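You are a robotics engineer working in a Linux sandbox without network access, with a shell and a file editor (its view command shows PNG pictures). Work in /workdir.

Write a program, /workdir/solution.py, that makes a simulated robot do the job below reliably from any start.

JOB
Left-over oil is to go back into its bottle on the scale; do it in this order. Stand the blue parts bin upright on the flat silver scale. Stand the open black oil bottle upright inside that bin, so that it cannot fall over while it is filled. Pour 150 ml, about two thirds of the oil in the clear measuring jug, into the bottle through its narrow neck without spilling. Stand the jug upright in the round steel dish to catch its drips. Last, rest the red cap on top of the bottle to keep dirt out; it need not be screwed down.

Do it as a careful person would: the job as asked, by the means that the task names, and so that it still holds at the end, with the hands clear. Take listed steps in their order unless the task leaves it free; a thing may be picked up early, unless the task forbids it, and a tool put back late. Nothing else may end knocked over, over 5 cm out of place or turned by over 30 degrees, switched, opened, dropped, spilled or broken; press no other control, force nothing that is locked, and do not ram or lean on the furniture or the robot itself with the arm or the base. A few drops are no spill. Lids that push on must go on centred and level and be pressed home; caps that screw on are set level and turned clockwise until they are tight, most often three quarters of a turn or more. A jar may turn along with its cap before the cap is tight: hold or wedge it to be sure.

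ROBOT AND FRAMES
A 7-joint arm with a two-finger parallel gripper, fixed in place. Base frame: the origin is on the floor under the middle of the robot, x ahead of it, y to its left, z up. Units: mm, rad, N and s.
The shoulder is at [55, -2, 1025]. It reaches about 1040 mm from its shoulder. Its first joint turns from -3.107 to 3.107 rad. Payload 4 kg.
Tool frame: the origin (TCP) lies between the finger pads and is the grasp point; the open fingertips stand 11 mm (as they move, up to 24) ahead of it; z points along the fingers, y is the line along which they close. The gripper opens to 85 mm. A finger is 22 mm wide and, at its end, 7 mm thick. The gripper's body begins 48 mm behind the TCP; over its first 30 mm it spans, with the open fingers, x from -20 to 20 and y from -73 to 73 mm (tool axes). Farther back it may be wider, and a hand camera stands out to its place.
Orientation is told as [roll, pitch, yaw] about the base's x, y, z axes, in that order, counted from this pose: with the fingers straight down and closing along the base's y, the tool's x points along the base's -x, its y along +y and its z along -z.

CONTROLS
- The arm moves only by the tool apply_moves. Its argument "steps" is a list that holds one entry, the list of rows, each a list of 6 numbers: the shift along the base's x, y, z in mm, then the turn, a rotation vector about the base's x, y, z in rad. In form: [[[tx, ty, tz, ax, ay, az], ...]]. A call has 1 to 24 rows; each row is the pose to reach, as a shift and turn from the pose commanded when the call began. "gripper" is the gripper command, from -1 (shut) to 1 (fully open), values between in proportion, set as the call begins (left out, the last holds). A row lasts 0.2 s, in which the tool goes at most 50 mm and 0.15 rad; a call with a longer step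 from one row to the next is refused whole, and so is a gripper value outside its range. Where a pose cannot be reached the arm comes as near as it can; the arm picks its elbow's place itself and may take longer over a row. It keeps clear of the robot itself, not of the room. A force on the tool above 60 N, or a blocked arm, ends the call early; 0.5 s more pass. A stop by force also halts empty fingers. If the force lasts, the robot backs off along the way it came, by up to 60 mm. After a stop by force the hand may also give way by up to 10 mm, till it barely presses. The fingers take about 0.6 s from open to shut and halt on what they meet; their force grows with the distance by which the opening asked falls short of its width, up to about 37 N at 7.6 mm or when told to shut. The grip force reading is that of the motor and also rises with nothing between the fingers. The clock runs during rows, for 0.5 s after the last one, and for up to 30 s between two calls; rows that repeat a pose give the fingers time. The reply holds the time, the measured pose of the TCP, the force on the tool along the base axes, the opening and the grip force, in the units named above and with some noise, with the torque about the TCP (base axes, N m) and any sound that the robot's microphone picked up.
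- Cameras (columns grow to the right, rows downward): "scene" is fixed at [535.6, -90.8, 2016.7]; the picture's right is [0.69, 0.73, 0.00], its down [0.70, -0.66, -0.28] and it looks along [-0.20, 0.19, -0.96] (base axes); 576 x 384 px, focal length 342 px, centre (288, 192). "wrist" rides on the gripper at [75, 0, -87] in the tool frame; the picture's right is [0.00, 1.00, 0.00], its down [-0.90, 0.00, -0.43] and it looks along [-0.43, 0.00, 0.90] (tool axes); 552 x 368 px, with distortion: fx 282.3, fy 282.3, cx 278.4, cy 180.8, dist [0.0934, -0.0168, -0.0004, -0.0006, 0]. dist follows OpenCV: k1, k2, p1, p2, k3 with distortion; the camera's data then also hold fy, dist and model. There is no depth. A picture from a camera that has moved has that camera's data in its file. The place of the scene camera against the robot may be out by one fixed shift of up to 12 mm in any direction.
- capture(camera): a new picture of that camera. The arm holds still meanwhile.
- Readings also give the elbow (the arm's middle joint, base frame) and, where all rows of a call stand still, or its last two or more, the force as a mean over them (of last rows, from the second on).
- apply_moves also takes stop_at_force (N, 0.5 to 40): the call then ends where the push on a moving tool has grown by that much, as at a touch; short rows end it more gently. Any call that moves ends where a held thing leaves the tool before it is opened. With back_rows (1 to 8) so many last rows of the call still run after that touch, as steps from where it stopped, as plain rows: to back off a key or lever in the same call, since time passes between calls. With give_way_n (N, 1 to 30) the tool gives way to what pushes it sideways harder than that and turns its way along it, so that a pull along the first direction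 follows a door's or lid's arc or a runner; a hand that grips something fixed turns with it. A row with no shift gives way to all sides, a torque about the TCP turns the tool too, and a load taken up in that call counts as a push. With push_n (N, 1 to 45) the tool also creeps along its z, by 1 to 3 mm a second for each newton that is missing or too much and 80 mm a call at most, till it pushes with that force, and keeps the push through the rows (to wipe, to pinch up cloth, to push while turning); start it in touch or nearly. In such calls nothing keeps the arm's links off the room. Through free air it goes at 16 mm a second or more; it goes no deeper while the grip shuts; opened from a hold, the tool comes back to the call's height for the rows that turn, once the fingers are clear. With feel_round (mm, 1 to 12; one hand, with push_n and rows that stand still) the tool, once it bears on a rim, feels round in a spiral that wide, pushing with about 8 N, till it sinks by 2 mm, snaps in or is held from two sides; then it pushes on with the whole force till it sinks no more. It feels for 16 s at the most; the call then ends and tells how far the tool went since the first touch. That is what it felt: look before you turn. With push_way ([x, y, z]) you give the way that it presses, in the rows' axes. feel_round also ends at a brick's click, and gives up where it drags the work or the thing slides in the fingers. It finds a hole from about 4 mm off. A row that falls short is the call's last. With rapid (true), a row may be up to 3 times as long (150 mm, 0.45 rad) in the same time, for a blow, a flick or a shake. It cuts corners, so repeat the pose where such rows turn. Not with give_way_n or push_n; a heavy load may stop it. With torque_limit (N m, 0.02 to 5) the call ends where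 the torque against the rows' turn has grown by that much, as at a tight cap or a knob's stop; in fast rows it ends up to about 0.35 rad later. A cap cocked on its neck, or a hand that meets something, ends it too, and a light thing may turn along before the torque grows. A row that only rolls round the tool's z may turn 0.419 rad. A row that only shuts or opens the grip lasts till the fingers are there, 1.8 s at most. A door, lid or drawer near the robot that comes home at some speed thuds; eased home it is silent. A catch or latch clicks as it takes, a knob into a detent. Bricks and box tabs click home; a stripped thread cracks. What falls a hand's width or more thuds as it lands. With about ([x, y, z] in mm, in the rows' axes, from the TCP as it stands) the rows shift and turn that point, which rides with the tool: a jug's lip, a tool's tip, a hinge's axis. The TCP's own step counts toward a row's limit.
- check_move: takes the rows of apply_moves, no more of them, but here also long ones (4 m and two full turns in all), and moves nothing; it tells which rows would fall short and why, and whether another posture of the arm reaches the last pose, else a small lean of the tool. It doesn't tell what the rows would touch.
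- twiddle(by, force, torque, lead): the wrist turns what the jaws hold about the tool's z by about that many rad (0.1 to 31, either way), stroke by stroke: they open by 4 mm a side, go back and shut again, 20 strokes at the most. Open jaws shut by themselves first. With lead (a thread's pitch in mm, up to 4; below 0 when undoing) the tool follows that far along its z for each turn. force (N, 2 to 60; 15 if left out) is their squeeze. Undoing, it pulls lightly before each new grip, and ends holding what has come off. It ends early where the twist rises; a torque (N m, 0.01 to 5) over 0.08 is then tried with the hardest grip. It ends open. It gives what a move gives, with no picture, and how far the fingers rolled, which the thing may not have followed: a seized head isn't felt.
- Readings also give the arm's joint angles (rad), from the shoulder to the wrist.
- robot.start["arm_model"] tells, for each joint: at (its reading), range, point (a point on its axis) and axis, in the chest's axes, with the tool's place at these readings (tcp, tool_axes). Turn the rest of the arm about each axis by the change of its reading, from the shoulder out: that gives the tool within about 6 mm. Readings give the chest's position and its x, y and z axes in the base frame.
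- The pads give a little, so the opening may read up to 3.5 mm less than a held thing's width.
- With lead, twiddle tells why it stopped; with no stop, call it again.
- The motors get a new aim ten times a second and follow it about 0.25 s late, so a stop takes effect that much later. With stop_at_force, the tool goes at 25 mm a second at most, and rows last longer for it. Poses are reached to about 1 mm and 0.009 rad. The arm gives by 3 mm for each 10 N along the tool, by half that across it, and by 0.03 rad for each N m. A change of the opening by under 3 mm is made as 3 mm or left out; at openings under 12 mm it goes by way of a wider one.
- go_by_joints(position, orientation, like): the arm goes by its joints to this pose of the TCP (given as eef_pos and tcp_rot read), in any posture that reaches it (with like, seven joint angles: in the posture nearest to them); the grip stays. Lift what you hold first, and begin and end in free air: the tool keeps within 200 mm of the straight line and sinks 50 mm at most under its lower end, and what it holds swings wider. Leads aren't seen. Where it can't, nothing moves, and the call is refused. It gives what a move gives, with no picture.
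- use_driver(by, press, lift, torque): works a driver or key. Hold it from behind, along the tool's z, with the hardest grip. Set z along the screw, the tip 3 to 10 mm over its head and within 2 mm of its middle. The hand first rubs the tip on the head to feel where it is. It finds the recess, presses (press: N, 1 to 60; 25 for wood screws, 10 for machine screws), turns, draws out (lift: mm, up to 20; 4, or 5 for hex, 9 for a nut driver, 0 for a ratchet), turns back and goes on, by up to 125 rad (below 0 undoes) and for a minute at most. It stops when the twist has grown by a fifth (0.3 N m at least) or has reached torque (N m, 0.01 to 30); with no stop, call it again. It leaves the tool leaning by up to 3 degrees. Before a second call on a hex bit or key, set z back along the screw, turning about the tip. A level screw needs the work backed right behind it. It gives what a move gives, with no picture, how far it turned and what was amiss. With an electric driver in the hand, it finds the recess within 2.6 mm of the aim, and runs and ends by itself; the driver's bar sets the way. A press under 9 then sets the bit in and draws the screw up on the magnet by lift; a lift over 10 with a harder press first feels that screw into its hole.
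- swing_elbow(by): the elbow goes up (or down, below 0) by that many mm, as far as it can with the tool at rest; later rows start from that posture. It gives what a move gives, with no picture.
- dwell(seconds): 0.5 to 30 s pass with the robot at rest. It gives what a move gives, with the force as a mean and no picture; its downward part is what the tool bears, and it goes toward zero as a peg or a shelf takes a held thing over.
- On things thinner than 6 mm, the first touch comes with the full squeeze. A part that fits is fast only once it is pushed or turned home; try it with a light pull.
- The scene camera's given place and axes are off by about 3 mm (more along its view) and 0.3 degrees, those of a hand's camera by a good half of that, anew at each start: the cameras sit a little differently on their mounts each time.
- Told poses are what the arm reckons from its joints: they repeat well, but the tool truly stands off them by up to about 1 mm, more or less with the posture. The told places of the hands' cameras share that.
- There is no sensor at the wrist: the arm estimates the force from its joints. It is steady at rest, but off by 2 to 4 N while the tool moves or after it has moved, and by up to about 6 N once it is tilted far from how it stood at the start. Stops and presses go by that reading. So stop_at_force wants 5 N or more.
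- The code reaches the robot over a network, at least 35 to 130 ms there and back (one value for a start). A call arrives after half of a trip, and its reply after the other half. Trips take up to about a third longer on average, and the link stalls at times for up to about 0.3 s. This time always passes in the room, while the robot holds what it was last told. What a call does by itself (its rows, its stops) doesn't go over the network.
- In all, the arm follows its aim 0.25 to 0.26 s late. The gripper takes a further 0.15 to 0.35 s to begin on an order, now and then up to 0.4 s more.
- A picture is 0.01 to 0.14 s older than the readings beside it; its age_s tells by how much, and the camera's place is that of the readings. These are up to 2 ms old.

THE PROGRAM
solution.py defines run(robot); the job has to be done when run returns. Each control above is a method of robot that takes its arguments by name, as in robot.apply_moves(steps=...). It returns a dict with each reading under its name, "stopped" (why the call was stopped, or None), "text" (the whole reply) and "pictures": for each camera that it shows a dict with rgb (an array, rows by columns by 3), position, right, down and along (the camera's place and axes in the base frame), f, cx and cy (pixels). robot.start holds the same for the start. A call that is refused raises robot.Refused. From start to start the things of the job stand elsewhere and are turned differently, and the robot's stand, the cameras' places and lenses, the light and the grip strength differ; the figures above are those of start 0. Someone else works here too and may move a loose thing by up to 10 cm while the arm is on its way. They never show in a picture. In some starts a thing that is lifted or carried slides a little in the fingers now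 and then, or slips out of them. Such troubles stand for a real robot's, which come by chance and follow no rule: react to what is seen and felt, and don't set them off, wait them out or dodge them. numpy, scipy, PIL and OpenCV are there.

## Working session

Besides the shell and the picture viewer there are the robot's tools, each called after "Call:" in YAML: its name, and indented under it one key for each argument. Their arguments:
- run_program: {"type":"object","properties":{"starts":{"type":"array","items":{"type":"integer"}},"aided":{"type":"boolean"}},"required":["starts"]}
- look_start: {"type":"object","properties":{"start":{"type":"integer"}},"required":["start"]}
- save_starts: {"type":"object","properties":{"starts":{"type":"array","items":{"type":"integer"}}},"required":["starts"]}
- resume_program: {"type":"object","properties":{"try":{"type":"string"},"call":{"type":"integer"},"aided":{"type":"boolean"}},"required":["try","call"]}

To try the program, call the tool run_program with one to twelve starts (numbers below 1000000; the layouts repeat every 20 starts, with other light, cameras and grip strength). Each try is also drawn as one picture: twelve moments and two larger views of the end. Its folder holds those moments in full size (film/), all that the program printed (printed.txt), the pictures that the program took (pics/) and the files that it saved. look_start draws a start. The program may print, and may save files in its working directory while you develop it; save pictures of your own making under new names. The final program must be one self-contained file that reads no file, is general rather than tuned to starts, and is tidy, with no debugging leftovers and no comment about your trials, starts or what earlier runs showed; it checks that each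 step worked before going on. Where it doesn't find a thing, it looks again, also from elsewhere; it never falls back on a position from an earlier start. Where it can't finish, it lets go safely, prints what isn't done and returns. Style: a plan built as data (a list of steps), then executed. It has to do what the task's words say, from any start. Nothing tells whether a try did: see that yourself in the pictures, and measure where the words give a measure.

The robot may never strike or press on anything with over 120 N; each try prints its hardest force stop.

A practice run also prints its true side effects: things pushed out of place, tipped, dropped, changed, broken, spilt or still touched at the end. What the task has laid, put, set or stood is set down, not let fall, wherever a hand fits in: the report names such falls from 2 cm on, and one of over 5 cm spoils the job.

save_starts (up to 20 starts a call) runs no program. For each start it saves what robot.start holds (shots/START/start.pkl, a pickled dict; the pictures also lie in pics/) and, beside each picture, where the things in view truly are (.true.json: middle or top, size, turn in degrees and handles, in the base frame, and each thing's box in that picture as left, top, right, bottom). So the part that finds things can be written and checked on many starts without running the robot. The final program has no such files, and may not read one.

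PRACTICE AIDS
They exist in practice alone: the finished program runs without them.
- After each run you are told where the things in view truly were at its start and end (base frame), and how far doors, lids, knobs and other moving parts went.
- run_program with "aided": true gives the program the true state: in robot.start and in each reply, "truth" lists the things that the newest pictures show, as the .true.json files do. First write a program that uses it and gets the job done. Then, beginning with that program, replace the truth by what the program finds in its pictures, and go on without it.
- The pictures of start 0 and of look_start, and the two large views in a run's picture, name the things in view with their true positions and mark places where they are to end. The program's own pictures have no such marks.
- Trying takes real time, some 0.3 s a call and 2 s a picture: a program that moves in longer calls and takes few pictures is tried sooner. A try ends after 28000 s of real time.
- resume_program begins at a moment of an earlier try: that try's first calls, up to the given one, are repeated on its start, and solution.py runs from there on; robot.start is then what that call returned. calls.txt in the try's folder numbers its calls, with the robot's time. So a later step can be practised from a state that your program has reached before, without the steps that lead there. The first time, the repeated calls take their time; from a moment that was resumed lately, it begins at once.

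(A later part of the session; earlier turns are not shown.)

Call:
run_program:
  starts: [108,109,112,114,115,117,119,120]
  aided: true

```text
start 108: the program ran to its end; ended at 817 s after 333 calls; force stops 0; side effects: none; picture: runs/024_start108/film.png
truly, at the start (base frame, mm): parts bin middle [212.0, 453.0, 922.0], turned -45.0 degrees; kitchen scale pan top [380.0, 324.0, 878.0], turned -45.0 degrees; motor oil bottle middle [467.0, 141.0, 971.0], turned -45.0 degrees; tub top [212.0, 453.0, 864.0], turned -45.0 degrees; measuring jug middle [633.0, 46.0, 932.0], turned -45.0 degrees; dish top [757.0, -106.0, 874.0], turned -45.0 degrees; lid middle [587.0, 233.0, 871.0], turned -45.0 degrees; kitchen scale tare button middle [346.0, 211.0, 879.0], slid to -0.0 (shut 0.0, open 2.0); kitchen scale middle [368.0, 311.0, 869.0], turned -45.0 degrees
truly, at the end (base frame, mm): parts bin middle [390.0, 332.0, 940.0], turned 45.0 degrees; motor oil bottle middle [388.0, 331.0, 993.0], turned -45.0 degrees; measuring jug middle [755.0, -117.0, 946.0], turned -82.0 degrees; dish top [757.0, -106.0, 874.0], turned -45.0 degrees; lid middle [388.0, 331.0, 1100.0], turned -42.0 degrees; kitchen scale middle [368.0, 311.0, 869.0], turned -45.0 degrees; kitchen scale tare button middle [346.0, 211.0, 879.0], slid to -0.0 (shut 0.0, open 2.0); worn shaft seal middle [587.0, 564.0, 912.0], turned -45.0 degrees
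truly, parts that move: kitchen scale tare button slides from 0 (shut) to 2 (open) mm: -0 at the start, -0 to -0 on the way, -0 at the end; repair kit box lid turns from 0 (shut) to 150 (open) degrees: -0 at the start, -0 to -0 on the way, -0 at the end; front puller jaw turns from -6 (shut) to 28 (open) degrees: -0.3 at the start, -0.3 to -0.3 on the way, -0.3 at the end; puller spindle slides from -60 (shut) to 2 (open) mm: 0 at the start, 0 to 0 on the way, 0 at the end; rear puller jaw turns from -6 (shut) to 28 (open) degrees: -0 at the start, -0 to -0 on the way, -0 at the end; shaft seal box lid turns from 0 (shut) to 150 (open) degrees: -0 at the start, -0 to -0 on the way, -0 at the end; bearing box lid turns from 0 (shut) to 150 (open) degrees: -0 at the start, -0 to -0 on the way, -0 at the end; puller screw turns from -14400 (shut) to 480 (open) degrees: -0 at the start, -0 to -0 on the way, -0 at the end
Could not yet rest the cap on the bottle: did not find the bottle.
Poured 157 ml by the scale.
All steps are done.

start 109: the program ran to its end; ended at 234 s after 86 calls; force stops 0; side effects: none; picture: runs/024_start109/film.png
truly, at the start (base frame, mm): parts bin middle [106.0, 417.0, 922.0], turned -45.0 degrees; kitchen scale pan top [274.0, 288.0, 878.0], turned -45.0 degrees; motor oil bottle middle [361.0, 106.0, 971.0], turned -45.0 degrees; tub top [106.0, 417.0, 864.0], turned -45.0 degrees; measuring jug middle [527.0, 11.0, 932.0], turned -45.0 degrees; dish top [651.0, -141.0, 874.0], turned -45.0 degrees; lid middle [481.0, 198.0, 871.0], turned -45.0 degrees; kitchen scale tare button middle [240.0, 176.0, 879.0], slid to -0.0 (shut 0.0, open 2.0); steel parts dish middle [651.0, -141.0, 881.0], turned -45.0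 degrees; kitchen scale middle [262.0, 276.0, 869.0], turned -45.0 degrees
truly, at the end (base frame, mm): parts bin middle [106.0, 417.0, 922.0], turned -45.0 degrees; kitchen scale pan top [274.0, 288.0, 878.0], turned -45.0 degrees; motor oil bottle middle [361.0, 106.0, 971.0], turned -45.0 degrees; tub top [106.0, 417.0, 864.0], turned -45.0 degrees; measuring jug middle [527.0, 11.0, 932.0], turned -45.0 degrees; dish top [651.0, -141.0, 874.0], turned -45.0 degrees; lid middle [481.0, 198.0, 871.0], turned -45.0 degrees; kitchen scale middle [262.0, 276.0, 869.0], turned -45.0 degrees; kitchen scale tare button middle [240.0, 176.0, 879.0], slid to -0.0 (shut 0.0, open 2.0); long nut driver middle [70.0, 602.0, 871.0], turned -45.0 degrees
truly, parts that move: kitchen scale tare button slides from 0 (shut) to 2 (open) mm: -0 at the start, -0 to -0 on the way, -0 at the end; shaft seal box lid turns from 0 (shut) to 150 (open) degrees: -0 at the start, -0 to -0 on the way, -0 at the end; repair kit box lid turns from 0 (shut) to 150 (open) degrees: -0 at the start, -0 to -0 on the way, -0 at the end; bearing box lid turns from 0 (shut) to 150 (open) degrees: -0 at the start, -0 to -0 on the way, -0 at the end
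Could not yet stand the bin on the scale: it found no way there; nothing moved.
Could not yet stand the bin on the scale: it found no way there; nothing moved.
Could not yet stand the bin on the scale: it found no way there; nothing moved.
Could not yet stand the bin on the scale: it found no way there; nothing moved.
Could not yet stand the bin on the scale: it found no way there; nothing moved.
Could not yet stand the bin on the scale: it found no way there; nothing moved.
Poured 0 ml by the scale.
Not done: stand the bin on the scale; stand the bottle in the bin; pour 150 ml of oil into the bottle; stand the jug in the dish; rest the cap on the bottle.

start 112: the program ran to its end; ended at 203 s after 86 calls; force stops 0; side effects: none; picture: runs/024_start112/film.png
truly, at the start (base frame, mm): parts bin middle [106.0, 488.0, 922.0], turned -45.0 degrees; kitchen scale pan top [274.0, 359.0, 878.0], turned -45.0 degrees; motor oil bottle middle [361.0, 177.0, 971.0], turned -45.0 degrees; tub top [106.0, 488.0, 864.0], turned -45.0 degrees; measuring jug middle [527.0, 82.0, 932.0], turned -45.0 degrees; dish top [651.0, -71.0, 874.0], turned -45.0 degrees; lid middle [481.0, 269.0, 871.0], turned -45.0 degrees; steel parts dish middle [651.0, -71.0, 881.0], turned -45.0 degrees; kitchen scale middle [262.0, 346.0, 869.0], turned -45.0 degrees
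truly, at the end (base frame, mm): parts bin middle [106.0, 488.0, 922.0], turned -45.0 degrees; kitchen scale pan top [274.0, 359.0, 878.0], turned -45.0 degrees; motor oil bottle middle [361.0, 177.0, 971.0], turned -45.0 degrees; tub top [106.0, 488.0, 864.0], turned -45.0 degrees; measuring jug middle [527.0, 82.0, 932.0], turned -45.0 degrees; dish top [651.0, -71.0, 874.0], turned -45.0 degrees; lid middle [481.0, 269.0, 871.0], turned -45.0 degrees; kitchen scale middle [262.0, 346.0, 869.0], turned -45.0 degrees; kitchen scale tare button middle [240.0, 247.0, 879.0], slid to -0.0 (shut 0.0, open 2.0); long nut driver middle [70.0, 672.0, 871.0], turned -45.0 degrees
truly, parts that move: shaft seal box lid turns from 0 (shut) to 150 (open) degrees: -0 at the start, -0 to -0 on the way, -0 at the end; kitchen scale tare button slides from 0 (shut) to 2 (open) mm: -0 at the start, -0 to -0 on the way, -0 at the end
Could not yet stand the bin on the scale: it found no way there; nothing moved.
Could not yet stand the bin on the scale: it found no way there; nothing moved.
Could not yet stand the bin on the scale: it found no way there; nothing moved.
Could not yet stand the bin on the scale: it found no way there; nothing moved.
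Could not yet stand the bin on the scale: it found no way there; nothing moved.
Could not yet stand the bin on the scale: it found no way there; nothing moved.
Poured 0 ml by the scale.
Not done: stand the bin on the scale; stand the bottle in the bin; pour 150 ml of oil into the bottle; stand the jug in the dish; rest the cap on the bottle.

start 114: the program ran to its end; ended at 737 s after 297 calls; force stops 0; side effects: none; picture: runs/024_start114/film.png
truly, at the start (base frame, mm): parts bin middle [212.0, 523.0, 922.0], turned -45.0 degrees; kitchen scale pan top [380.0, 395.0, 878.0], turned -45.0 degrees; motor oil bottle middle [467.0, 212.0, 971.0], turned -45.0 degrees; tub top [212.0, 523.0, 864.0], turned -45.0 degrees; measuring jug middle [633.0, 117.0, 932.0], turned -45.0 degrees; dish top [757.0, -35.0, 874.0], turned -45.0 degrees; lid middle [587.0, 304.0, 871.0], turned -45.0 degrees; kitchen scale tare button middle [346.0, 282.0, 879.0], slid to -0.0 (shut 0.0, open 2.0)
truly, at the end (base frame, mm): parts bin middle [382.0, 410.0, 940.0], turned 45.0 degrees; motor oil bottle middle [381.0, 411.0, 993.0], turned -45.0 degrees; measuring jug middle [633.0, 117.0, 932.0], turned -45.0 degrees; dish top [757.0, -35.0, 874.0], turned -45.0 degrees; lid middle [587.0, 304.0, 871.0], turned -45.0 degrees; steel parts dish middle [757.0, -35.0, 881.0], turned -45.0 degrees
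truly, parts that move: kitchen scale tare button slides from 0 (shut) to 2 (open) mm: -0 at the start, -0 to -0 on the way, -0 at the end; shaft seal box lid turns from 0 (shut) to 150 (open) degrees: -0 at the start, -0 to -0 on the way, -0 at the end; repair kit box lid turns from 0 (shut) to 150 (open) degrees: -0 at the start, -0 to -0 on the way, -0 at the end; bearing box lid turns from 0 (shut) to 150 (open) degrees: -0 at the start, -0 to -0 on the way, -0 at the end; upper puller jaw turns from -6 (shut) to 28 (open) degrees: 21 at the start, 21 to 21 on the way, 21 at the end; front puller jaw turns from -6 (shut) to 28 (open) degrees: -0.3 at the start, -0.3 to -0.3 on the way, -0.3 at the end; puller spindle slides from -60 (shut) to 2 (open) mm: 0 at the start, 0 to 0 on the way, 0 at the end
Could not yet pour 150 ml of oil into the bottle: the jug is no longer where it was.
Could not yet pour 150 ml of oil into the bottle: the jug is no longer where it was.
Could not yet pour 150 ml of oil into the bottle: the jug is no longer where it was.
Could not yet pour 150 ml of oil into the bottle: the jug is no longer where it was.
Could not yet pour 150 ml of oil into the bottle: the jug is no longer where it was.
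Could not yet pour 150 ml of oil into the bottle: the jug is no longer where it was.
Poured 0 ml by the scale.
Not done: pour 150 ml of oil into the bottle; stand the jug in the dish; rest the cap on the bottle.

start 115: the program ran to its end; ended at 643 s after 266 calls; force stops 0; side effects: none; picture: runs/024_start115/film.png
truly, at the start (base frame, mm): parts bin middle [247.0, 417.0, 922.0], turned -45.0 degrees; kitchen scale pan top [416.0, 288.0, 878.0], turned -45.0 degrees; motor oil bottle middle [502.0, 106.0, 971.0], turned -45.0 degrees; tub top [247.0, 417.0, 864.0], turned -45.0 degrees; measuring jug middle [668.0, 11.0, 932.0], turned -45.0 degrees; dish top [792.0, -141.0, 874.0], turned -45.0 degrees; lid middle [622.0, 198.0, 871.0], turned -45.0 degrees; kitchen scale tare button middle [381.0, 176.0, 879.0], slid to -0.0 (shut 0.0, open 2.0); steel parts dish middle [792.0, -141.0, 881.0], turned -45.0 degrees; kitchen scale middle [403.0, 276.0, 869.0], turned -45.0 degrees
truly, at the end (base frame, mm): parts bin middle [419.0, 305.0, 940.0], turned 45.0 degrees; motor oil bottle middle [420.0, 306.0, 993.0], turned -45.0 degrees; measuring jug middle [793.0, -153.0, 946.0], turned -78.0 degrees; dish top [792.0, -141.0, 874.0], turned -45.0 degrees; lid middle [420.0, 306.0, 1100.0], turned -46.0 degrees; kitchen scale middle [403.0, 276.0, 869.0], turned -45.0 degrees; kitchen scale tare button middle [381.0, 176.0, 879.0], slid to -0.0 (shut 0.0, open 2.0); worn shaft seal middle [623.0, 529.0, 912.0], turned -45.0 degrees
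truly, parts that move: kitchen scale tare button slides from 0 (shut) to 2 (open) mm: -0 at the start, -0 to -0 on the way, -0 at the end; shaft seal box lid turns from 0 (shut) to 150 (open) degrees: -0 at the start, -0 to -0 on the way, -0 at the end; repair kit box lid turns from 0 (shut) to 150 (open) degrees: -0 at the start, -0 to -0 on the way, -0 at the end; bearing box lid turns from 0 (shut) to 150 (open) degrees: -0 at the start, -0 to -0 on the way, -0 at the end; upper puller jaw turns from -6 (shut) to 28 (open) degrees: 21 at the start, 21 to 21 on the way, 21 at the end; front puller jaw turns from -6 (shut) to 28 (open) degrees: -0.3 at the start, -0.3 to -0.3 on the way, -0.3 at the end; puller spindle slides from -60 (shut) to 2 (open) mm: 0 at the start, 0 to 0 on the way, 0 at the end; puller screw turns from -14400 (shut) to 480 (open) degrees: -0 at the start, -0 to -0 on the way, -0 at the end
Poured 154 ml by the scale.
All steps are done.

start 117: the program ran to its end; ended at 821 s after 341 calls; force stops 0; side effects: none; picture: runs/024_start117/film.png
truly, at the start (base frame, mm): parts bin middle [570.0, 170.0, 922.0], turned -90.0 degrees; kitchen scale pan top [598.0, -40.0, 878.0], turned -90.0 degrees; motor oil bottle middle [530.0, -230.0, 971.0], turned -90.0 degrees; tub top [570.0, 170.0, 864.0], turned -90.0 degrees; measuring jug middle [580.0, -415.0, 932.0], turned -90.0 degrees; dish top [560.0, -610.0, 874.0], turned -90.0 degrees; lid middle [680.0, -250.0, 871.0], turned -90.0 degrees; kitchen scale middle [580.0, -40.0, 869.0], turned -90.0 degrees; kitchen scale tare button middle [494.0, -95.0, 879.0], slid to -0.0 (shut 0.0, open 2.0); long nut driver middle [675.0, 326.0, 871.0], turned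 -90.0 degrees
truly, at the end (base frame, mm): parts bin middle [611.0, -31.0, 940.0], turned -180.0 degrees; motor oil bottle middle [611.0, -30.0, 993.0], turned -90.0 degrees; measuring jug middle [580.0, -411.0, 932.0], turned -90.0 degrees; dish top [560.0, -610.0, 874.0], turned -90.0 degrees; lid middle [680.0, -250.0, 871.0], turned -90.0 degrees; steel parts dish middle [560.0, -610.0, 881.0], turned -90.0 degrees
truly, parts that move: kitchen scale tare button slides from 0 (shut) to 2 (open) mm: -0 at the start, -0 to -0 on the way, -0 at the end; repair kit box lid turns from 0 (shut) to 150 (open) degrees: -0 at the start, -0 to -0 on the way, -0 at the end; bearing box lid turns from 0 (shut) to 150 (open) degrees: -0 at the start, -0 to -0 on the way, -0 at the end; upper puller jaw turns from -6 (shut) to 28 (open) degrees: 21 at the start, 21 to 21 on the way, 21 at the end; front puller jaw turns from -6 (shut) to 28 (open) degrees: -0.3 at the start, -0.3 to -0.3 on the way, -0.3 at the end; puller spindle slides from -60 (shut) to 2 (open) mm: 0 at the start, 0 to 0 on the way, 0 at the end; puller screw turns from -14400 (shut) to 480 (open) degrees: -0 at the start, -0 to -0 on the way, -0 at the end
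Could not yet stand the jug in the dish: the jug is no longer where it was.
Could not yet stand the jug in the dish: the jug is no longer where it was.
Could not yet stand the jug in the dish: the jug is no longer where it was.
Could not yet stand the jug in the dish: the jug is no longer where it was.
Could not yet stand the jug in the dish: the jug is no longer where it was.
Could not yet stand the jug in the dish: the jug is no longer where it was.
Poured 149 ml by the scale.
Not done: stand the jug in the dish; rest the cap on the bottle.

start 119: the program ran to its end; ended at 687 s after 292 calls; force stops 0; side effects: none; picture: runs/024_start119/film.png
truly, at the start (base frame, mm): parts bin middle [247.0, 488.0, 922.0], turned -45.0 degrees; kitchen scale pan top [416.0, 359.0, 878.0], turned -45.0 degrees; motor oil bottle middle [502.0, 177.0, 971.0], turned -45.0 degrees; tub top [247.0, 488.0, 864.0], turned -45.0 degrees; measuring jug middle [668.0, 82.0, 932.0], turned -45.0 degrees; dish top [792.0, -71.0, 874.0], turned -45.0 degrees; lid middle [622.0, 269.0, 871.0], turned -45.0 degrees; kitchen scale tare button middle [381.0, 247.0, 879.0], slid to -0.0 (shut 0.0, open 2.0)
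truly, at the end (base frame, mm): parts bin middle [417.0, 375.0, 940.0], turned 45.0 degrees; motor oil bottle middle [418.0, 377.0, 993.0], turned -45.0 degrees; measuring jug middle [800.0, -82.0, 946.0], turned -58.0 degrees; dish top [792.0, -71.0, 874.0], turned -45.0 degrees; lid middle [418.0, 377.0, 1100.0], turned -46.0 degrees; kitchen scale middle [403.0, 346.0, 869.0], turned -45.0 degrees; kitchen scale tare button middle [381.0, 247.0, 879.0], slid to -0.0 (shut 0.0, open 2.0); worn shaft seal middle [623.0, 599.0, 912.0], turned -45.0 degrees
truly, parts that move: kitchen scale tare button slides from 0 (shut) to 2 (open) mm: -0 at the start, -0 to -0 on the way, -0 at the end; front puller jaw turns from -6 (shut) to 28 (open) degrees: -0.3 at the start, -0.3 to -0.3 on the way, -0.3 at the end; puller spindle slides from -60 (shut) to 2 (open) mm: 0 at the start, 0 to 0 on the way, 0 at the end; repair kit box lid turns from 0 (shut) to 150 (open) degrees: -0 at the start, -0 to -0 on the way, -0 at the end; rear puller jaw turns from -6 (shut) to 28 (open) degrees: -0 at the start, -0 to -0 on the way, -0 at the end; shaft seal box lid turns from 0 (shut) to 150 (open) degrees: -0 at the start, -0 to -0 on the way, -0 at the end; bearing box lid turns from 0 (shut) to 150 (open) degrees: -0 at the start, -0 to -0 on the way, -0 at the end; puller screw turns from -14400 (shut) to 480 (open) degrees: -0 at the start, -0 to -0 on the way, -0 at the end
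Poured 146 ml by the scale.
All steps are done.

start 120: the program ran to its end; ended at 677 s after 283 calls; force stops 0; side effects: none; picture: runs/024_start120/film.png
truly, at the start (base frame, mm): parts bin middle [141.0, 453.0, 922.0], turned -45.0 degrees; kitchen scale pan top [310.0, 324.0, 878.0], turned -45.0 degrees; motor oil bottle middle [396.0, 141.0, 971.0], turned -45.0 degrees; tub top [141.0, 453.0, 864.0], turned -45.0 degrees; measuring jug middle [562.0, 46.0, 932.0], turned -45.0 degrees; dish top [686.0, -106.0, 874.0], turned -45.0 degrees; lid middle [516.0, 233.0, 871.0], turned -45.0 degrees; kitchen scale tare button middle [275.0, 211.0, 879.0], slid to -0.0 (shut 0.0, open 2.0); steel parts dish middle [686.0, -106.0, 881.0], turned -45.0 degrees; kitchen scale middle [297.0, 311.0, 869.0], turned -45.0 degrees
truly, at the end (base frame, mm): parts bin middle [312.0, 341.0, 940.0], turned 45.0 degrees; motor oil bottle middle [309.0, 337.0, 993.0], turned -45.0 degrees; measuring jug middle [681.0, -115.0, 946.0], turned -82.0 degrees; dish top [686.0, -106.0, 874.0], turned -45.0 degrees; lid middle [309.0, 337.0, 1100.0], turned -42.0 degrees; kitchen scale middle [297.0, 311.0, 869.0], turned -45.0 degrees; kitchen scale tare button middle [275.0, 211.0, 879.0], slid to -0.0 (shut 0.0, open 2.0); worn shaft seal middle [517.0, 564.0, 912.0], turned -45.0 degrees; shaft seal box lid middle [626.0, 555.0, 992.0], turned to -0.0 degrees (shut 0.0, open 150.0); pump impeller middle [517.0, 564.0, 904.0], turned -45.0 degrees
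truly, parts that move: kitchen scale tare button slides from 0 (shut) to 2 (open) mm: -0 at the start, -0 to -0 on the way, -0 at the end; shaft seal box lid turns from 0 (shut) to 150 (open) degrees: -0 at the start, -0 to -0 on the way, -0 at the end; repair kit box lid turns from 0 (shut) to 150 (open) degrees: -0 at the start, -0 to -0 on the way, -0 at the end; bearing box lid turns from 0 (shut) to 150 (open) degrees: -0 at the start, -0 to -0 on the way, -0 at the end; upper puller jaw turns from -6 (shut) to 28 (open) degrees: 21 at the start, 21 to 21 on the way, 21 at the end; front puller jaw turns from -6 (shut) to 28 (open) degrees: -0.3 at the start, -0.3 to -0.3 on the way, -0.3 at the end; puller spindle slides from -60 (shut) to 2 (open) mm: 0 at the start, 0 to 0 on the way, 0 at the end; puller screw turns from -14400 (shut) to 480 (open) degrees: -0 at the start, -0 to -0 on the way, -0 at the end
Poured 152 ml by the scale.
All steps are done.
```

```bash
cd /workdir/src; ls -la; wc -l *.py; cat build.sh logs.sh sub.py
```

```text
total 176
drwxr-xr-x 3 agent agent  4096 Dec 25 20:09 .
drwxr-xr-x 8 agent agent  4096 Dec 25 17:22 ..
-rw-r--r-- 1 agent agent 11441 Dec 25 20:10 a_core.py
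-rw-r--r-- 1 agent agent  7962 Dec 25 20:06 b_things.py
-rwxr-xr-x 1 agent agent   290 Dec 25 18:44 build.sh
-rw-r--r-- 1 agent agent  2462 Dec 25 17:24 c_aided.py
-rw-r--r-- 1 agent agent  3656 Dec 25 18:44 c_ocr.py
-rw-r--r-- 1 agent agent  9588 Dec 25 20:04 c_vision.py
-rw-r--r-- 1 agent agent  8936 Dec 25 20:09 c_vision2.py
-rw-r--r-- 1 agent agent 25065 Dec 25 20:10 d_job.py
-rw-r--r-- 1 agent agent   758 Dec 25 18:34 ev_ocr.py
-rw-r--r-- 1 agent agent  1293 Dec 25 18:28 ev_scene.py
-rw-r--r-- 1 agent agent  1240 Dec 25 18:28 ev_wrist.py
-rw-r--r-- 1 agent agent  3638 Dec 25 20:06 fake.py
-rwxr-xr-x 1 agent agent   319 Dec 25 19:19 logs.sh
-rw-r--r-- 1 agent agent  1315 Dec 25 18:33 ocrdata.py
drwxr-xr-x 2 agent agent  4096 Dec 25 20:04 old
-rw-r--r-- 1 agent agent   206 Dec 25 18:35 setsigns.py
-rw-r--r-- 1 agent agent   311 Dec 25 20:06 sub.py
-rw-r--r-- 1 agent agent  3378 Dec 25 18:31 tune.py
-rw-r--r-- 1 agent agent  1385 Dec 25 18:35 tune_ocr.py
-rw-r--r-- 1 agent agent  1480 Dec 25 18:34 vh.py
-rw-r--r-- 1 agent agent   633 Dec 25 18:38 x1.py
-rw-r--r-- 1 agent agent   540 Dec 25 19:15 x2.py
-rw-r--r-- 1 agent agent   270 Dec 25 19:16 x3.py
-rw-r--r-- 1 agent agent   616 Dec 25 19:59 x4.py
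-rw-r--r-- 1 agent agent   862 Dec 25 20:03 x5.py
-rw-r--r-- 1 agent agent   825 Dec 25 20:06 x6.py
-rw-r--r-- 1 agent agent   525 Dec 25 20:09 x7.py
-rw-r--r-- 1 agent agent  4119 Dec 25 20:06 z_dev.py
  262 a_core.py
  173 b_things.py
   37 c_aided.py
   61 c_ocr.py
  207 c_vision.py
  173 c_vision2.py
  525 d_job.py
   12 ev_ocr.py
   18 ev_scene.py
   17 ev_wrist.py
   48 fake.py
   18 ocrdata.py
    4 setsigns.py
    8 sub.py
   49 tune.py
   24 tune_ocr.py
   26 vh.py
   11 x1.py
   10 x2.py
    5 x3.py
   11 x4.py
   13 x5.py
   12 x6.py
   11 x7.py
   61 z_dev.py
 1796 total
#!/bin/sh
# build.sh [dev]
cd /workdir/src; cat a_core.py b_things.py c_vision.py c_vision2.py c_ocr.py d_job.py > /workdir/solution.py
[ "$1" = dev ] && cat z_dev.py >> /workdir/solution.py
python3 -c "import ast;ast.parse(open('/workdir/solution.py').read())"; wc -l /workdir/solution.py
#!/bin/sh
# logs.sh run-prefix [pattern]: compact logs
for d in /workdir/runs/$1_start*; do echo "== ${d##*start}: $(grep -E "${2:-MOVED|RECOVER|touch|pouring|weigh|inhand|False [0-9.]+ \[|near.*True}" $d/log.txt | sed 's/  */ /g; s/touch /t./; s/pouring /P/; s/inhand /I/; s/weigh /W/; s/\[ /[/' | tr '\n' ';')"; done
def sub(fn,*pairs):
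    s=open(fn).read()
    for a,b in zip(pairs[::2],pairs[1::2]):
        if isinstance(a,tuple):
            i=s.index(a[0]); j=s.index(a[1],i) if a[1] else len(s); s=s[:i]+b+s[j:]
        else:
            assert s.count(a)==1,(fn,a,s.count(a)); s=s.replace(a,b)
    open(fn,'w').write(s)
```

```bash
cd /workdir/src; cat a_core.py b_things.py
```

```text
"""Puts left-over oil back into its bottle on the scale. Units: mm, rad, g, s; base frame unless told otherwise."""
import itertools
import math
from dataclasses import dataclass
from typing import Callable, NamedTuple

import cv2
import numpy as np
from scipy import ndimage
from scipy.spatial.transform import Rotation

X, Y, Z = np.eye(3)
TOOL_DOWN = np.diag([-1.0, 1.0, -1.0])
CAMERA_AT = np.array([75.0, 0.0, -87.0])
CAMERA_AXES = np.array([[0.0, 1.0, 0.0], [-0.902, 0.0, -0.432], [-0.432, 0.0, 0.902]])   # right, down, along
MAST = np.array([-60.0, 170.0])
BENCH = 860.0
FREE_AIR = BENCH + 335


class Trouble(Exception):
    """Something did not go as planned."""


# ---------------------------------------------------------------- poses

def unit(v):
    return np.asarray(v, float) / np.linalg.norm(v, axis=-1, keepdims=True)


def turn(axis, angle):
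    return Rotation.from_rotvec(np.asarray(axis, float) * angle).as_matrix()


def pose(at=(0, 0, 0), axes=np.eye(3)):
    T = np.eye(4)
    T[:3, :3], T[:3, 3] = axes, at
    return T


def standing(x, y, z, yaw=0.0):
    return pose((x, y, z), turn(Z, yaw))


def shifted(T, by):
    return pose(T[:3, 3] + by, T[:3, :3])


def at_height(T, z):
    return shifted(T, Z * (z - T[2, 3]))


def turned_about(point, axes):
    return pose(point - axes @ point, axes)


def placed(T, points):
    return np.asarray(points, float) @ T[:3, :3].T + T[:3, 3]


def inverse(T):
    return pose(-T[:3, :3].T @ T[:3, 3], T[:3, :3].T)


def yaw_of(T):
    return math.atan2(T[1, 0], T[0, 0])


def righted(T):
    return standing(*T[:3, 3], yaw_of(T))


def all_round(count):
    return np.arange(count) * 2 * math.pi / count


def difference(A, B):
    """Shift and rotation vector that lead from pose A to pose B."""
    return B[:3, 3] - A[:3, 3], Rotation.from_matrix(B[:3, :3] @ A[:3, :3].T).as_rotvec()


def apart(A, B):
    """Distance and angle between two poses."""
    return np.linalg.norm(difference(A, B), axis=1)


def between(A, B, shares):
    """Poses at the given shares of the straight way from A to B."""
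    shift, spin = difference(A, B)
    poses = np.tile(A, (len(shares), 1, 1))
    poses[:, :3, 3] += np.outer(shares, shift)
    poses[:, :3, :3] = Rotation.from_rotvec(np.outer(shares, spin)).as_matrix() @ A[:3, :3]
    return poses


def resample(route, step, step_angle):
    """Poses along a route, no more than the given steps apart."""
    poses = [route[0]]
    for A, B in zip(route, route[1:]):
        count = max(1, math.ceil(max(apart(A, B) / (step, step_angle))))
        poses.extend(between(A, B, np.arange(1, count + 1) / count))
    return np.array(poses)


def tool_axes(heading, lean=0.0):
    """Fingers down, the camera on the side `heading`, the fingers leaning towards that side by `lean`."""
    return turn(Z, heading + math.pi) @ turn(Y, lean) @ TOOL_DOWN


# ---------------------------------------------------------------- the arm

class Kinematics:
    """The arm's geometry, used to choose grips and postures that keep a whole move in reach."""

    def __init__(self, start):
        model = start["arm_model"]
        origin, axes = np.array(start["chest position"]), np.array(start["chest axes"]).T
        self.zero = np.array(model["at"])
        self.low, self.high = np.array(model["range"]).T
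        self.points = np.array(model["point"]) @ axes.T + origin
        self.axes = unit(np.array(model["axis"]) @ axes.T)
        self.tool = pose(axes @ model["tcp"] + origin,
                         Rotation.from_matrix(axes @ np.array(model["tool_axes"]).T).as_matrix())
        self.skew = [np.cross(np.eye(3), a) for a in self.axes]
        self.shoulder = np.append(self.points[0, :2], self.points[1, 2])
        self.hand = np.linalg.norm(self.tool[:3, 3] - self.points[5])

    def forward(self, q):
        """Tool place, tool axes, joint places and joint axes for many postures at once."""
        R, t = np.tile(np.eye(3), (len(q), 1, 1)), np.zeros((len(q), 3))
        points, axes = [], []
        for j, K in enumerate(self.skew):
            points.append(R @ self.points[j] + t)
            axes.append(R @ self.axes[j])
            angle = (q[:, j] - self.zero[j])[:, None, None]
            R = R @ (np.eye(3) + np.sin(angle) * K + (1 - np.cos(angle)) * (K @ K))
            t = points[-1] - R @ self.points[j]
        return R @ self.tool[:3, 3] + t, R @ self.tool[:3, :3], np.stack(points, 1), np.stack(axes, 1)

    def track(self, q, goals, rounds):
        """Least joint motion towards the goals, as the arm itself moves; gives postures and their cost."""
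        for left in range(rounds, -1, -1):
            at, R, points, axes = self.forward(q)
            error = np.hstack([(goals[:, :3, 3] - at) / 300,
                               Rotation.from_matrix(goals[:, :3, :3] @ R.transpose(0, 2, 1)).as_rotvec()])
            if left:
                J = np.concatenate([np.cross(axes, at[:, None] - points) / 300, axes], 2)
                step = (J @ np.linalg.solve(J.transpose(0, 2, 1) @ J + 1e-3 * np.eye(6), error[..., None]))[..., 0]
                step /= np.maximum(1, np.abs(step).max(1, keepdims=True) / 0.4)
                q = np.clip(q + step, self.low, self.high)
        return q, self.strain(q, points, at) + 1000 * np.maximum(0, np.linalg.norm(error, axis=1) - 0.004)

    def strain(self, q, points, at):
        """Cost of coming near joint limits, the robot's mast, its own upper arm, or the things on the bench."""
        margin = np.minimum(q - self.low, self.high - q)
        cost = 6 * (np.maximum(0, np.array([.4, .4, .4, .35, .4, .3, .4]) - margin) ** 2).sum(1) / 0.16
        shoulder, elbow, wrist = points[:, 1], points[:, 3], points[:, 5]
        links = np.stack([shoulder, (shoulder + elbow) / 2, elbow, (elbow + wrist) / 2, wrist, (wrist + at) / 2, at], 1)
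        cost += 6 * (np.maximum(0, 290 - np.linalg.norm(links[:, :3] - at[:, None], axis=2).min(1)) / 50) ** 2
        mast = np.linalg.norm(links[:, 1:, :2] - MAST, axis=2) - np.clip((links[:, 1:, 2] - 1330) * 0.8, 0, 90)
        cost += 6 * (np.maximum(0, 170 - mast.min(1)) / 70) ** 2
        cost += 3 * (np.maximum(0, BENCH + 400 - elbow[:, 2]) / 100) ** 2
        return cost + 0.05 * q[:, 2] ** 2

    def wrist(self, T):
        """The wrist's centre as seen from the shoulder."""
        return T[:3, 3] - self.hand * T[:3, 2] - self.shoulder

    def seeds(self, T):
        side = math.atan2(*self.wrist(T)[1::-1])
        return [[side + 0.7 * swing, 0.45, swing, 1.4, 0.0, 1.2, roll]
                for swing in (-0.7, 0.0, 0.7) for roll in (-1.6, 1.6)]

    def perch(self, T):
        """A pose like T in free air over the things, drawn in to be well within reach."""
        T = at_height(T, max(T[2, 3], FREE_AIR))
        wrist = self.wrist(T)
        out, most = np.linalg.norm(wrist[:2]), math.sqrt(max(690 ** 2 - wrist[2] ** 2, 150 ** 2))
        return shifted(T, -wrist * (1, 1, 0) * max(0, 1 - most / out))

    def swing(self, joints, q):
        """Cost of going by the joints to each posture: for the length of the way, and for dipping towards the things."""
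        at, R, points, _ = self.forward((joints + np.linspace(0, 1, 11)[1:-1, None, None] * (q - joints)).reshape(-1, 7))
        lowest = np.min([at, at + R @ CAMERA_AT - 20, points[:, 5] - 40], 0)[:, 2].reshape(9, -1).min(0)
        return 0.3 * np.abs(q - joints).max(1) + np.clip((FREE_AIR - 30 - lowest) / 8, 0, 4)

    def rate(self, routes, joints, any_posture):
        """Cost of each route and the posture to begin it in: the present one, unless any will do."""
        paths = [resample(route, 50, 0.15) for route in routes]
        owners = [(i, seed) for i, path in enumerate(paths) for seed in [joints] + self.seeds(path[0]) * any_posture]
        which, q = np.array([i for i, _ in owners]), np.array([seed for _, seed in owners], float)
        first, worst = self.track(q, np.array([path[0] for path in paths])[which], 25)
        worst *= any_posture
        q, total, longest = first, np.zeros(len(q)), max(map(len, paths))
        for k in range(1, longest):
            moved, cost = self.track(q, np.array([path[min(k, len(path) - 1)] for path in paths])[which], 3)
            cost += 10 * np.maximum(0, np.abs(moved - q).max(1) - 0.35)
            q, worst, total = moved, np.maximum(worst, cost), total + cost
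        cost = worst + 0.2 * total / longest + any_posture * self.swing(joints, first)
        best = [min(np.flatnonzero(which == i), key=cost.__getitem__) for i in range(len(routes))]
        return cost[best], first[best]


class Arm:
    """The robot's controls in terms of tool poses."""

    def __init__(self, robot):
        self.robot = robot
        self.model = Kinematics(robot.start)
        self.note(robot.start)

    def note(self, reply):
        self.pose = pose(reply["eef_pos"], Rotation.from_euler("xyz", reply["tcp_rot"]).as_matrix() @ TOOL_DOWN)
        self.joints, self.width = np.array(reply["joint angles"]), reply["width"]
        return reply

    def play(self, poses, **options):
        """Runs through poses, one a row; gives the reason if the arm stopped early."""
        for part in np.array_split(np.array(poses), math.ceil(len(poses) / 24)):
            rows = [np.concatenate(difference(self.pose, T)).tolist() for T in part]
            reply = self.note(self.robot.apply_moves(steps=[rows], **options))
            if reply["stopped"]:
                return reply["stopped"]
            if max(apart(self.pose, part[-1]) / (8, 0.06)) > 1:
                raise Trouble("the arm fell short of a pose")
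        return None

    def follow(self, poses, **options):
        stopped = self.play(poses, **options)
        if stopped:
            raise Trouble(f"the arm stopped: {stopped}")

    def move(self, *route, speed=160.0, rate=0.5, **options):
        """Moves along a route (mm/s, rad/s), easing in and out of each leg."""
        for goal in resample([self.pose, *route], 4.5 * speed, 4.5 * rate)[1:]:
            if max(apart(self.pose, goal) / (0.5, 0.004)) > 1:
                count = min(24, math.ceil(max(apart(self.pose, goal) / (speed, rate)) / 0.2 + 1))
                share = np.arange(1, count + 1) / count
                self.follow(between(self.pose, goal, share - 0.05 * np.sin(2 * math.pi * share)), **options)

    def jump(self, T, posture):
        """Goes by the joints to a pose in free air, in the given posture."""
        angles = Rotation.from_matrix(T[:3, :3] @ TOOL_DOWN).as_euler("xyz")
        reply = self.note(self.robot.go_by_joints(position=T[:3, 3].tolist(), orientation=angles.tolist(),
                                                  like=posture.tolist()))
        if reply["stopped"]:
            raise Trouble(f"the arm stopped: {reply['stopped']}")

    def grip(self, width):
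        self.note(self.robot.apply_moves(steps=[[[0.0] * 6] * 5], gripper=float(np.clip(width / 42.5 - 1, -1, 1))))

    def touch_down(self, depth):
        """Sinks slowly by at most `depth` and tells whether something was met."""
        count = min(24, math.ceil(depth / 2.4))
        way = between(self.pose, shifted(self.pose, -Z * depth), np.arange(1, count + 1) / count)
        return bool(self.play(way, stop_at_force=6.0))

    def wait(self, seconds):
        self.note(self.robot.dwell(seconds=seconds))

    def capture(self, camera):
        return self.robot.capture(camera=camera)["pictures"][camera]


# ---------------------------------------------------------------- the things

# A thing's frame lies in the middle of its foot. The scale's display faces -y, and so does the bin's low front;
# the bottle's long side runs along x; the jug's handle points along +x.
DISPLAY = np.array([1.0, -86.0, 18.0])
MOUTH = np.array([0.0, 0.0, 223.0])
LIP = np.array([-72.0, 0.0, 145.0])
BAR = np.array([93.5, 0.0, 66.0])

# Upright blocks with rounded corners: middle along x, foot, top, half length, half width, corner radius.
SOLIDS = {
    "bin": [(0, 0, 125, 75, 118, 5)],
    "scale": [(0, 0, 21, 85, 110, 12)],
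    "bottle": [(0, 0, 185, 59, 29, 18), (0, 185, 223, 20, 20, 20)],
    "jug": [(0, 0, 145, 60, 60, 60), (14, 30, 145, 87, 12, 5)],
    "dish": [(0, 0, 42, 75, 75, 75)],
    "cap": [(0, 0, 22, 20, 20, 20)],
    "robot": [(0, -300, 130, 70, 70, 70)],
}


def rounded(half_x, half_y, radius, z, count, x=0.0):
    """Evenly spaced points, anticlockwise, on a level rectangle with rounded corners."""
    angle = (np.arange(65) + 0.5) * math.pi / 32
    c, s = np.cos(angle), np.sin(angle)
    line = np.stack([x + np.sign(c) * (half_x - radius) + radius * c,
                     np.sign(s) * (half_y - radius) + radius * s, np.full(65, float(z))], 1)
    return spaced(line, count)


def steps_along(line):
    return np.linalg.norm(np.diff(line, axis=0), axis=1)


def spaced(line, count, steps=None):
    """Evenly spaced points along a polyline, whose steps may be measured in another way."""
    run = np.append(0, np.cumsum(steps_along(line) if steps is None else steps))
    return np.stack([np.interp((np.arange(count) + 0.5) * run[-1] / count, run, c) for c in line.T], 1)


def top_of(name, T):
    return placed(T, Z * SOLIDS[name][-1][2])


def skin(name):
    """Points on a thing's sides, as balls of no radius."""
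    points = np.vstack([rounded(half_x, half_y, radius, z, max(8, (half_x + half_y) // 6), x)
                        for x, foot, top, half_x, half_y, radius in SOLIDS[name] for z in np.linspace(foot, top, 4)])
    return np.pad(points, ((0, 0), (0, 1)))


def hand_balls(opening):
    """Balls (x, y, z, radius) in the tool frame that enclose the hand and its camera."""
    fingers = [(0, side * y, z, radius) for side in (-1, 1)
               for y, z, radius in ((opening / 2 + 4, 8, 13), (opening / 2 + 14, -26, 20), (42, -65, 30))]
    return np.array(fingers + [(0, 0, -z, 46) for z in range(100, 320, 50)] + [(75, 0, -108, 36)], float)


def moved_balls(T, balls):
    return np.hstack([placed(T, balls[:, :3]), balls[:, 3:]])


def gap(points, things):
    """Distance of each point from the nearest of the things, which are given as name: pose."""
    least = np.full(points.shape[:-1], 1e3)
    for name, T in things.items():
        local = placed(inverse(T), points)
        for x, foot, top, half_x, half_y, radius in SOLIDS[name]:
            out = np.abs(local[..., :2] - (x, 0)) - (half_x - radius, half_y - radius)
            level = np.linalg.norm(np.maximum(out, 0), axis=-1) - radius
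            upright = np.maximum(foot - local[..., 2], local[..., 2] - top)
            least = np.minimum(least, np.hypot(np.maximum(level, 0), np.maximum(upright, 0)))
    return least


def crowding(route, balls, things):
    """Cost of how near balls that ride with the tool come to the things along a route."""
    poses = resample(route, 25, 0.12)
    points = np.einsum("pij,bj->pbi", poses[:, :3, :3], balls[:, :3]) + poses[:, None, :3, 3]
    room = (gap(points, things) - balls[:, 3]).min()
    return 12 * (max(0, 30 - room) / 30) ** 2 + 100 * (room < 3)


@dataclass(frozen=True)
class Handling:
    """How a thing is taken and where it is to go."""
    grips: list           # (tool pose in the thing's frame, cost)
    standoffs: tuple      # distances from the grip at which the hand pauses to look
    opening: float        # of the fingers on their way in and out
    squeeze: float        # opening asked while it is held
    thickness: tuple      # least and most opening that a good hold reads
    target: str           # the thing it is to stand on or in
    rests: list           # (its pose in the target's frame, cost)
    leeway: float         # how far it may stand from that place
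    sag: float = 0.0      # how far it tips forward in the fingers once it is lifted
    snug: bool = False    # whether it goes home only where it is centred exactly

    def loaded(self, grip):
        """The tool's pose in the thing's frame once the fingers bear its weight."""
        return turned_about(grip[:3, 3], turn(Y, self.sag)) @ grip


def grip_on(point, heading, lean):
    """The tool pose that has a point between the pads, near their ends."""
    axes = tool_axes(heading, lean)
    return pose(point - 9 * axes[:, 2], axes)


HANDLING = {
    "bin": Handling(
        grips=[(pose((73 * wall, 10, 96), tool_axes(way * math.pi / 2, lean)), 2 * abs(lean))
               for wall in (1, -1) for way in (1, -1) for lean in (0, 0.35, -0.35)],
        standoffs=(120,), opening=40, squeeze=0, thickness=(1.2, 7), target="scale",
        rests=[(standing(x, 30, 18, way * math.pi / 2), abs(x) / 4) for way in (1, -1) for x in (0, -10, 10)],
        leeway=22),
    "bottle": Handling(
        grips=[(grip_on(Z * (212 + 5 * math.sin(lean)), heading, lean), 3 * lean + abs(math.sin(heading)))
               for heading in all_round(8) for lean in (0, 0.3, 0.6, 0.9)],
        standoffs=(90,), opening=80, squeeze=0, thickness=(29, 43), target="bin",
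        rests=[(standing(0, 0, 4, way * math.pi / 2), 0) for way in (1, -1)],
        leeway=40),
    "jug": Handling(
        grips=[(grip_on(BAR, side * math.pi / 2, lean), 8 * (lean - 1.05)) for side in (1, -1) for lean in (1.05, 1.22)],
        standoffs=(190, 75), opening=26, squeeze=0, thickness=(6.5, 14), target="dish",
        rests=[(standing(0, 0, 14, yaw), 0) for yaw in all_round(18)],
        leeway=16, sag=0.04),
    "cap": Handling(
        grips=[(pose((0, 0, 26), tool_axes(heading, lean)), 4 * lean) for heading in all_round(8) for lean in (0, 0.3)],
        standoffs=(190, 70), opening=72, squeeze=34, thickness=(35, 44), target="bottle",
        rests=[(standing(0, 0, 207.6, yaw), 0) for yaw in all_round(8)],
        leeway=7, snug=True),
}
BENEATH = {"bin": ("scale",), "bottle": ("bin", "scale"), "jug": ("dish",), "cap": ("bottle", "bin", "scale")}
LIFT, HOVER = 40, 45
UPRIGHT = math.cos(math.radians(4.5))

# Where a snug thing is tried, nearest first: a honeycomb of shifts 1.4 mm apart.
HONEYCOMB = sorted((1.4 * np.array([a + b / 2, b * 0.866, 0]) for a in range(-3, 4) for b in range(-3, 4)),
                   key=np.linalg.norm)[:31]


# ---------------------------------------------------------------- pouring

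OIL_DENSITY = 0.91
OIL_TO_POUR, OIL_MARGIN = 150 * OIL_DENSITY, 6
DRY_TILT, FIRST_TILT = math.radians(55), math.radians(69)
SLIDE_LIMIT = 20

# Oil (g) that the jug still holds when it is tilted by so many degrees.
TILTS, OIL_HELD = np.radians([56, 60, 64, 68, 72, 76, 80, 84, 88]), np.array([345, 268, 202, 147, 101, 63, 33, 14, 4])


def pouring_pose(mouth, yaw, tilt):
    """The jug tilted with its lip just over the mouth; nearer upright it is drawn up and back to stay clear."""
    away = max(0.0, 1 - tilt / DRY_TILT)
    axes = turn(Z, yaw) @ turn(Y, -tilt)
    lip = mouth + turn(Z, yaw) @ (6 + 40 * away, 0, 14 + 171 * away ** 1.3)
    return pose(lip - axes @ LIP, axes)


def jug_over(mouth, yaw, height):
    """The jug upright, with its foot at some height over the mouth."""
    return standing(*(mouth + Z * height), yaw) @ pose(-25 * X)


def next_portion(last_tilt, lack):
    """The next tilt, and the oil (g) that it should pour: a cautious first portion, then nearly what is lacking."""
    if last_tilt is None:
        return FIRST_TILT, 0.4 * lack
    keep = np.interp(last_tilt, TILTS, OIL_HELD) - 0.98 * lack
    return np.interp(keep, OIL_HELD[::-1], TILTS[::-1]), lack
```

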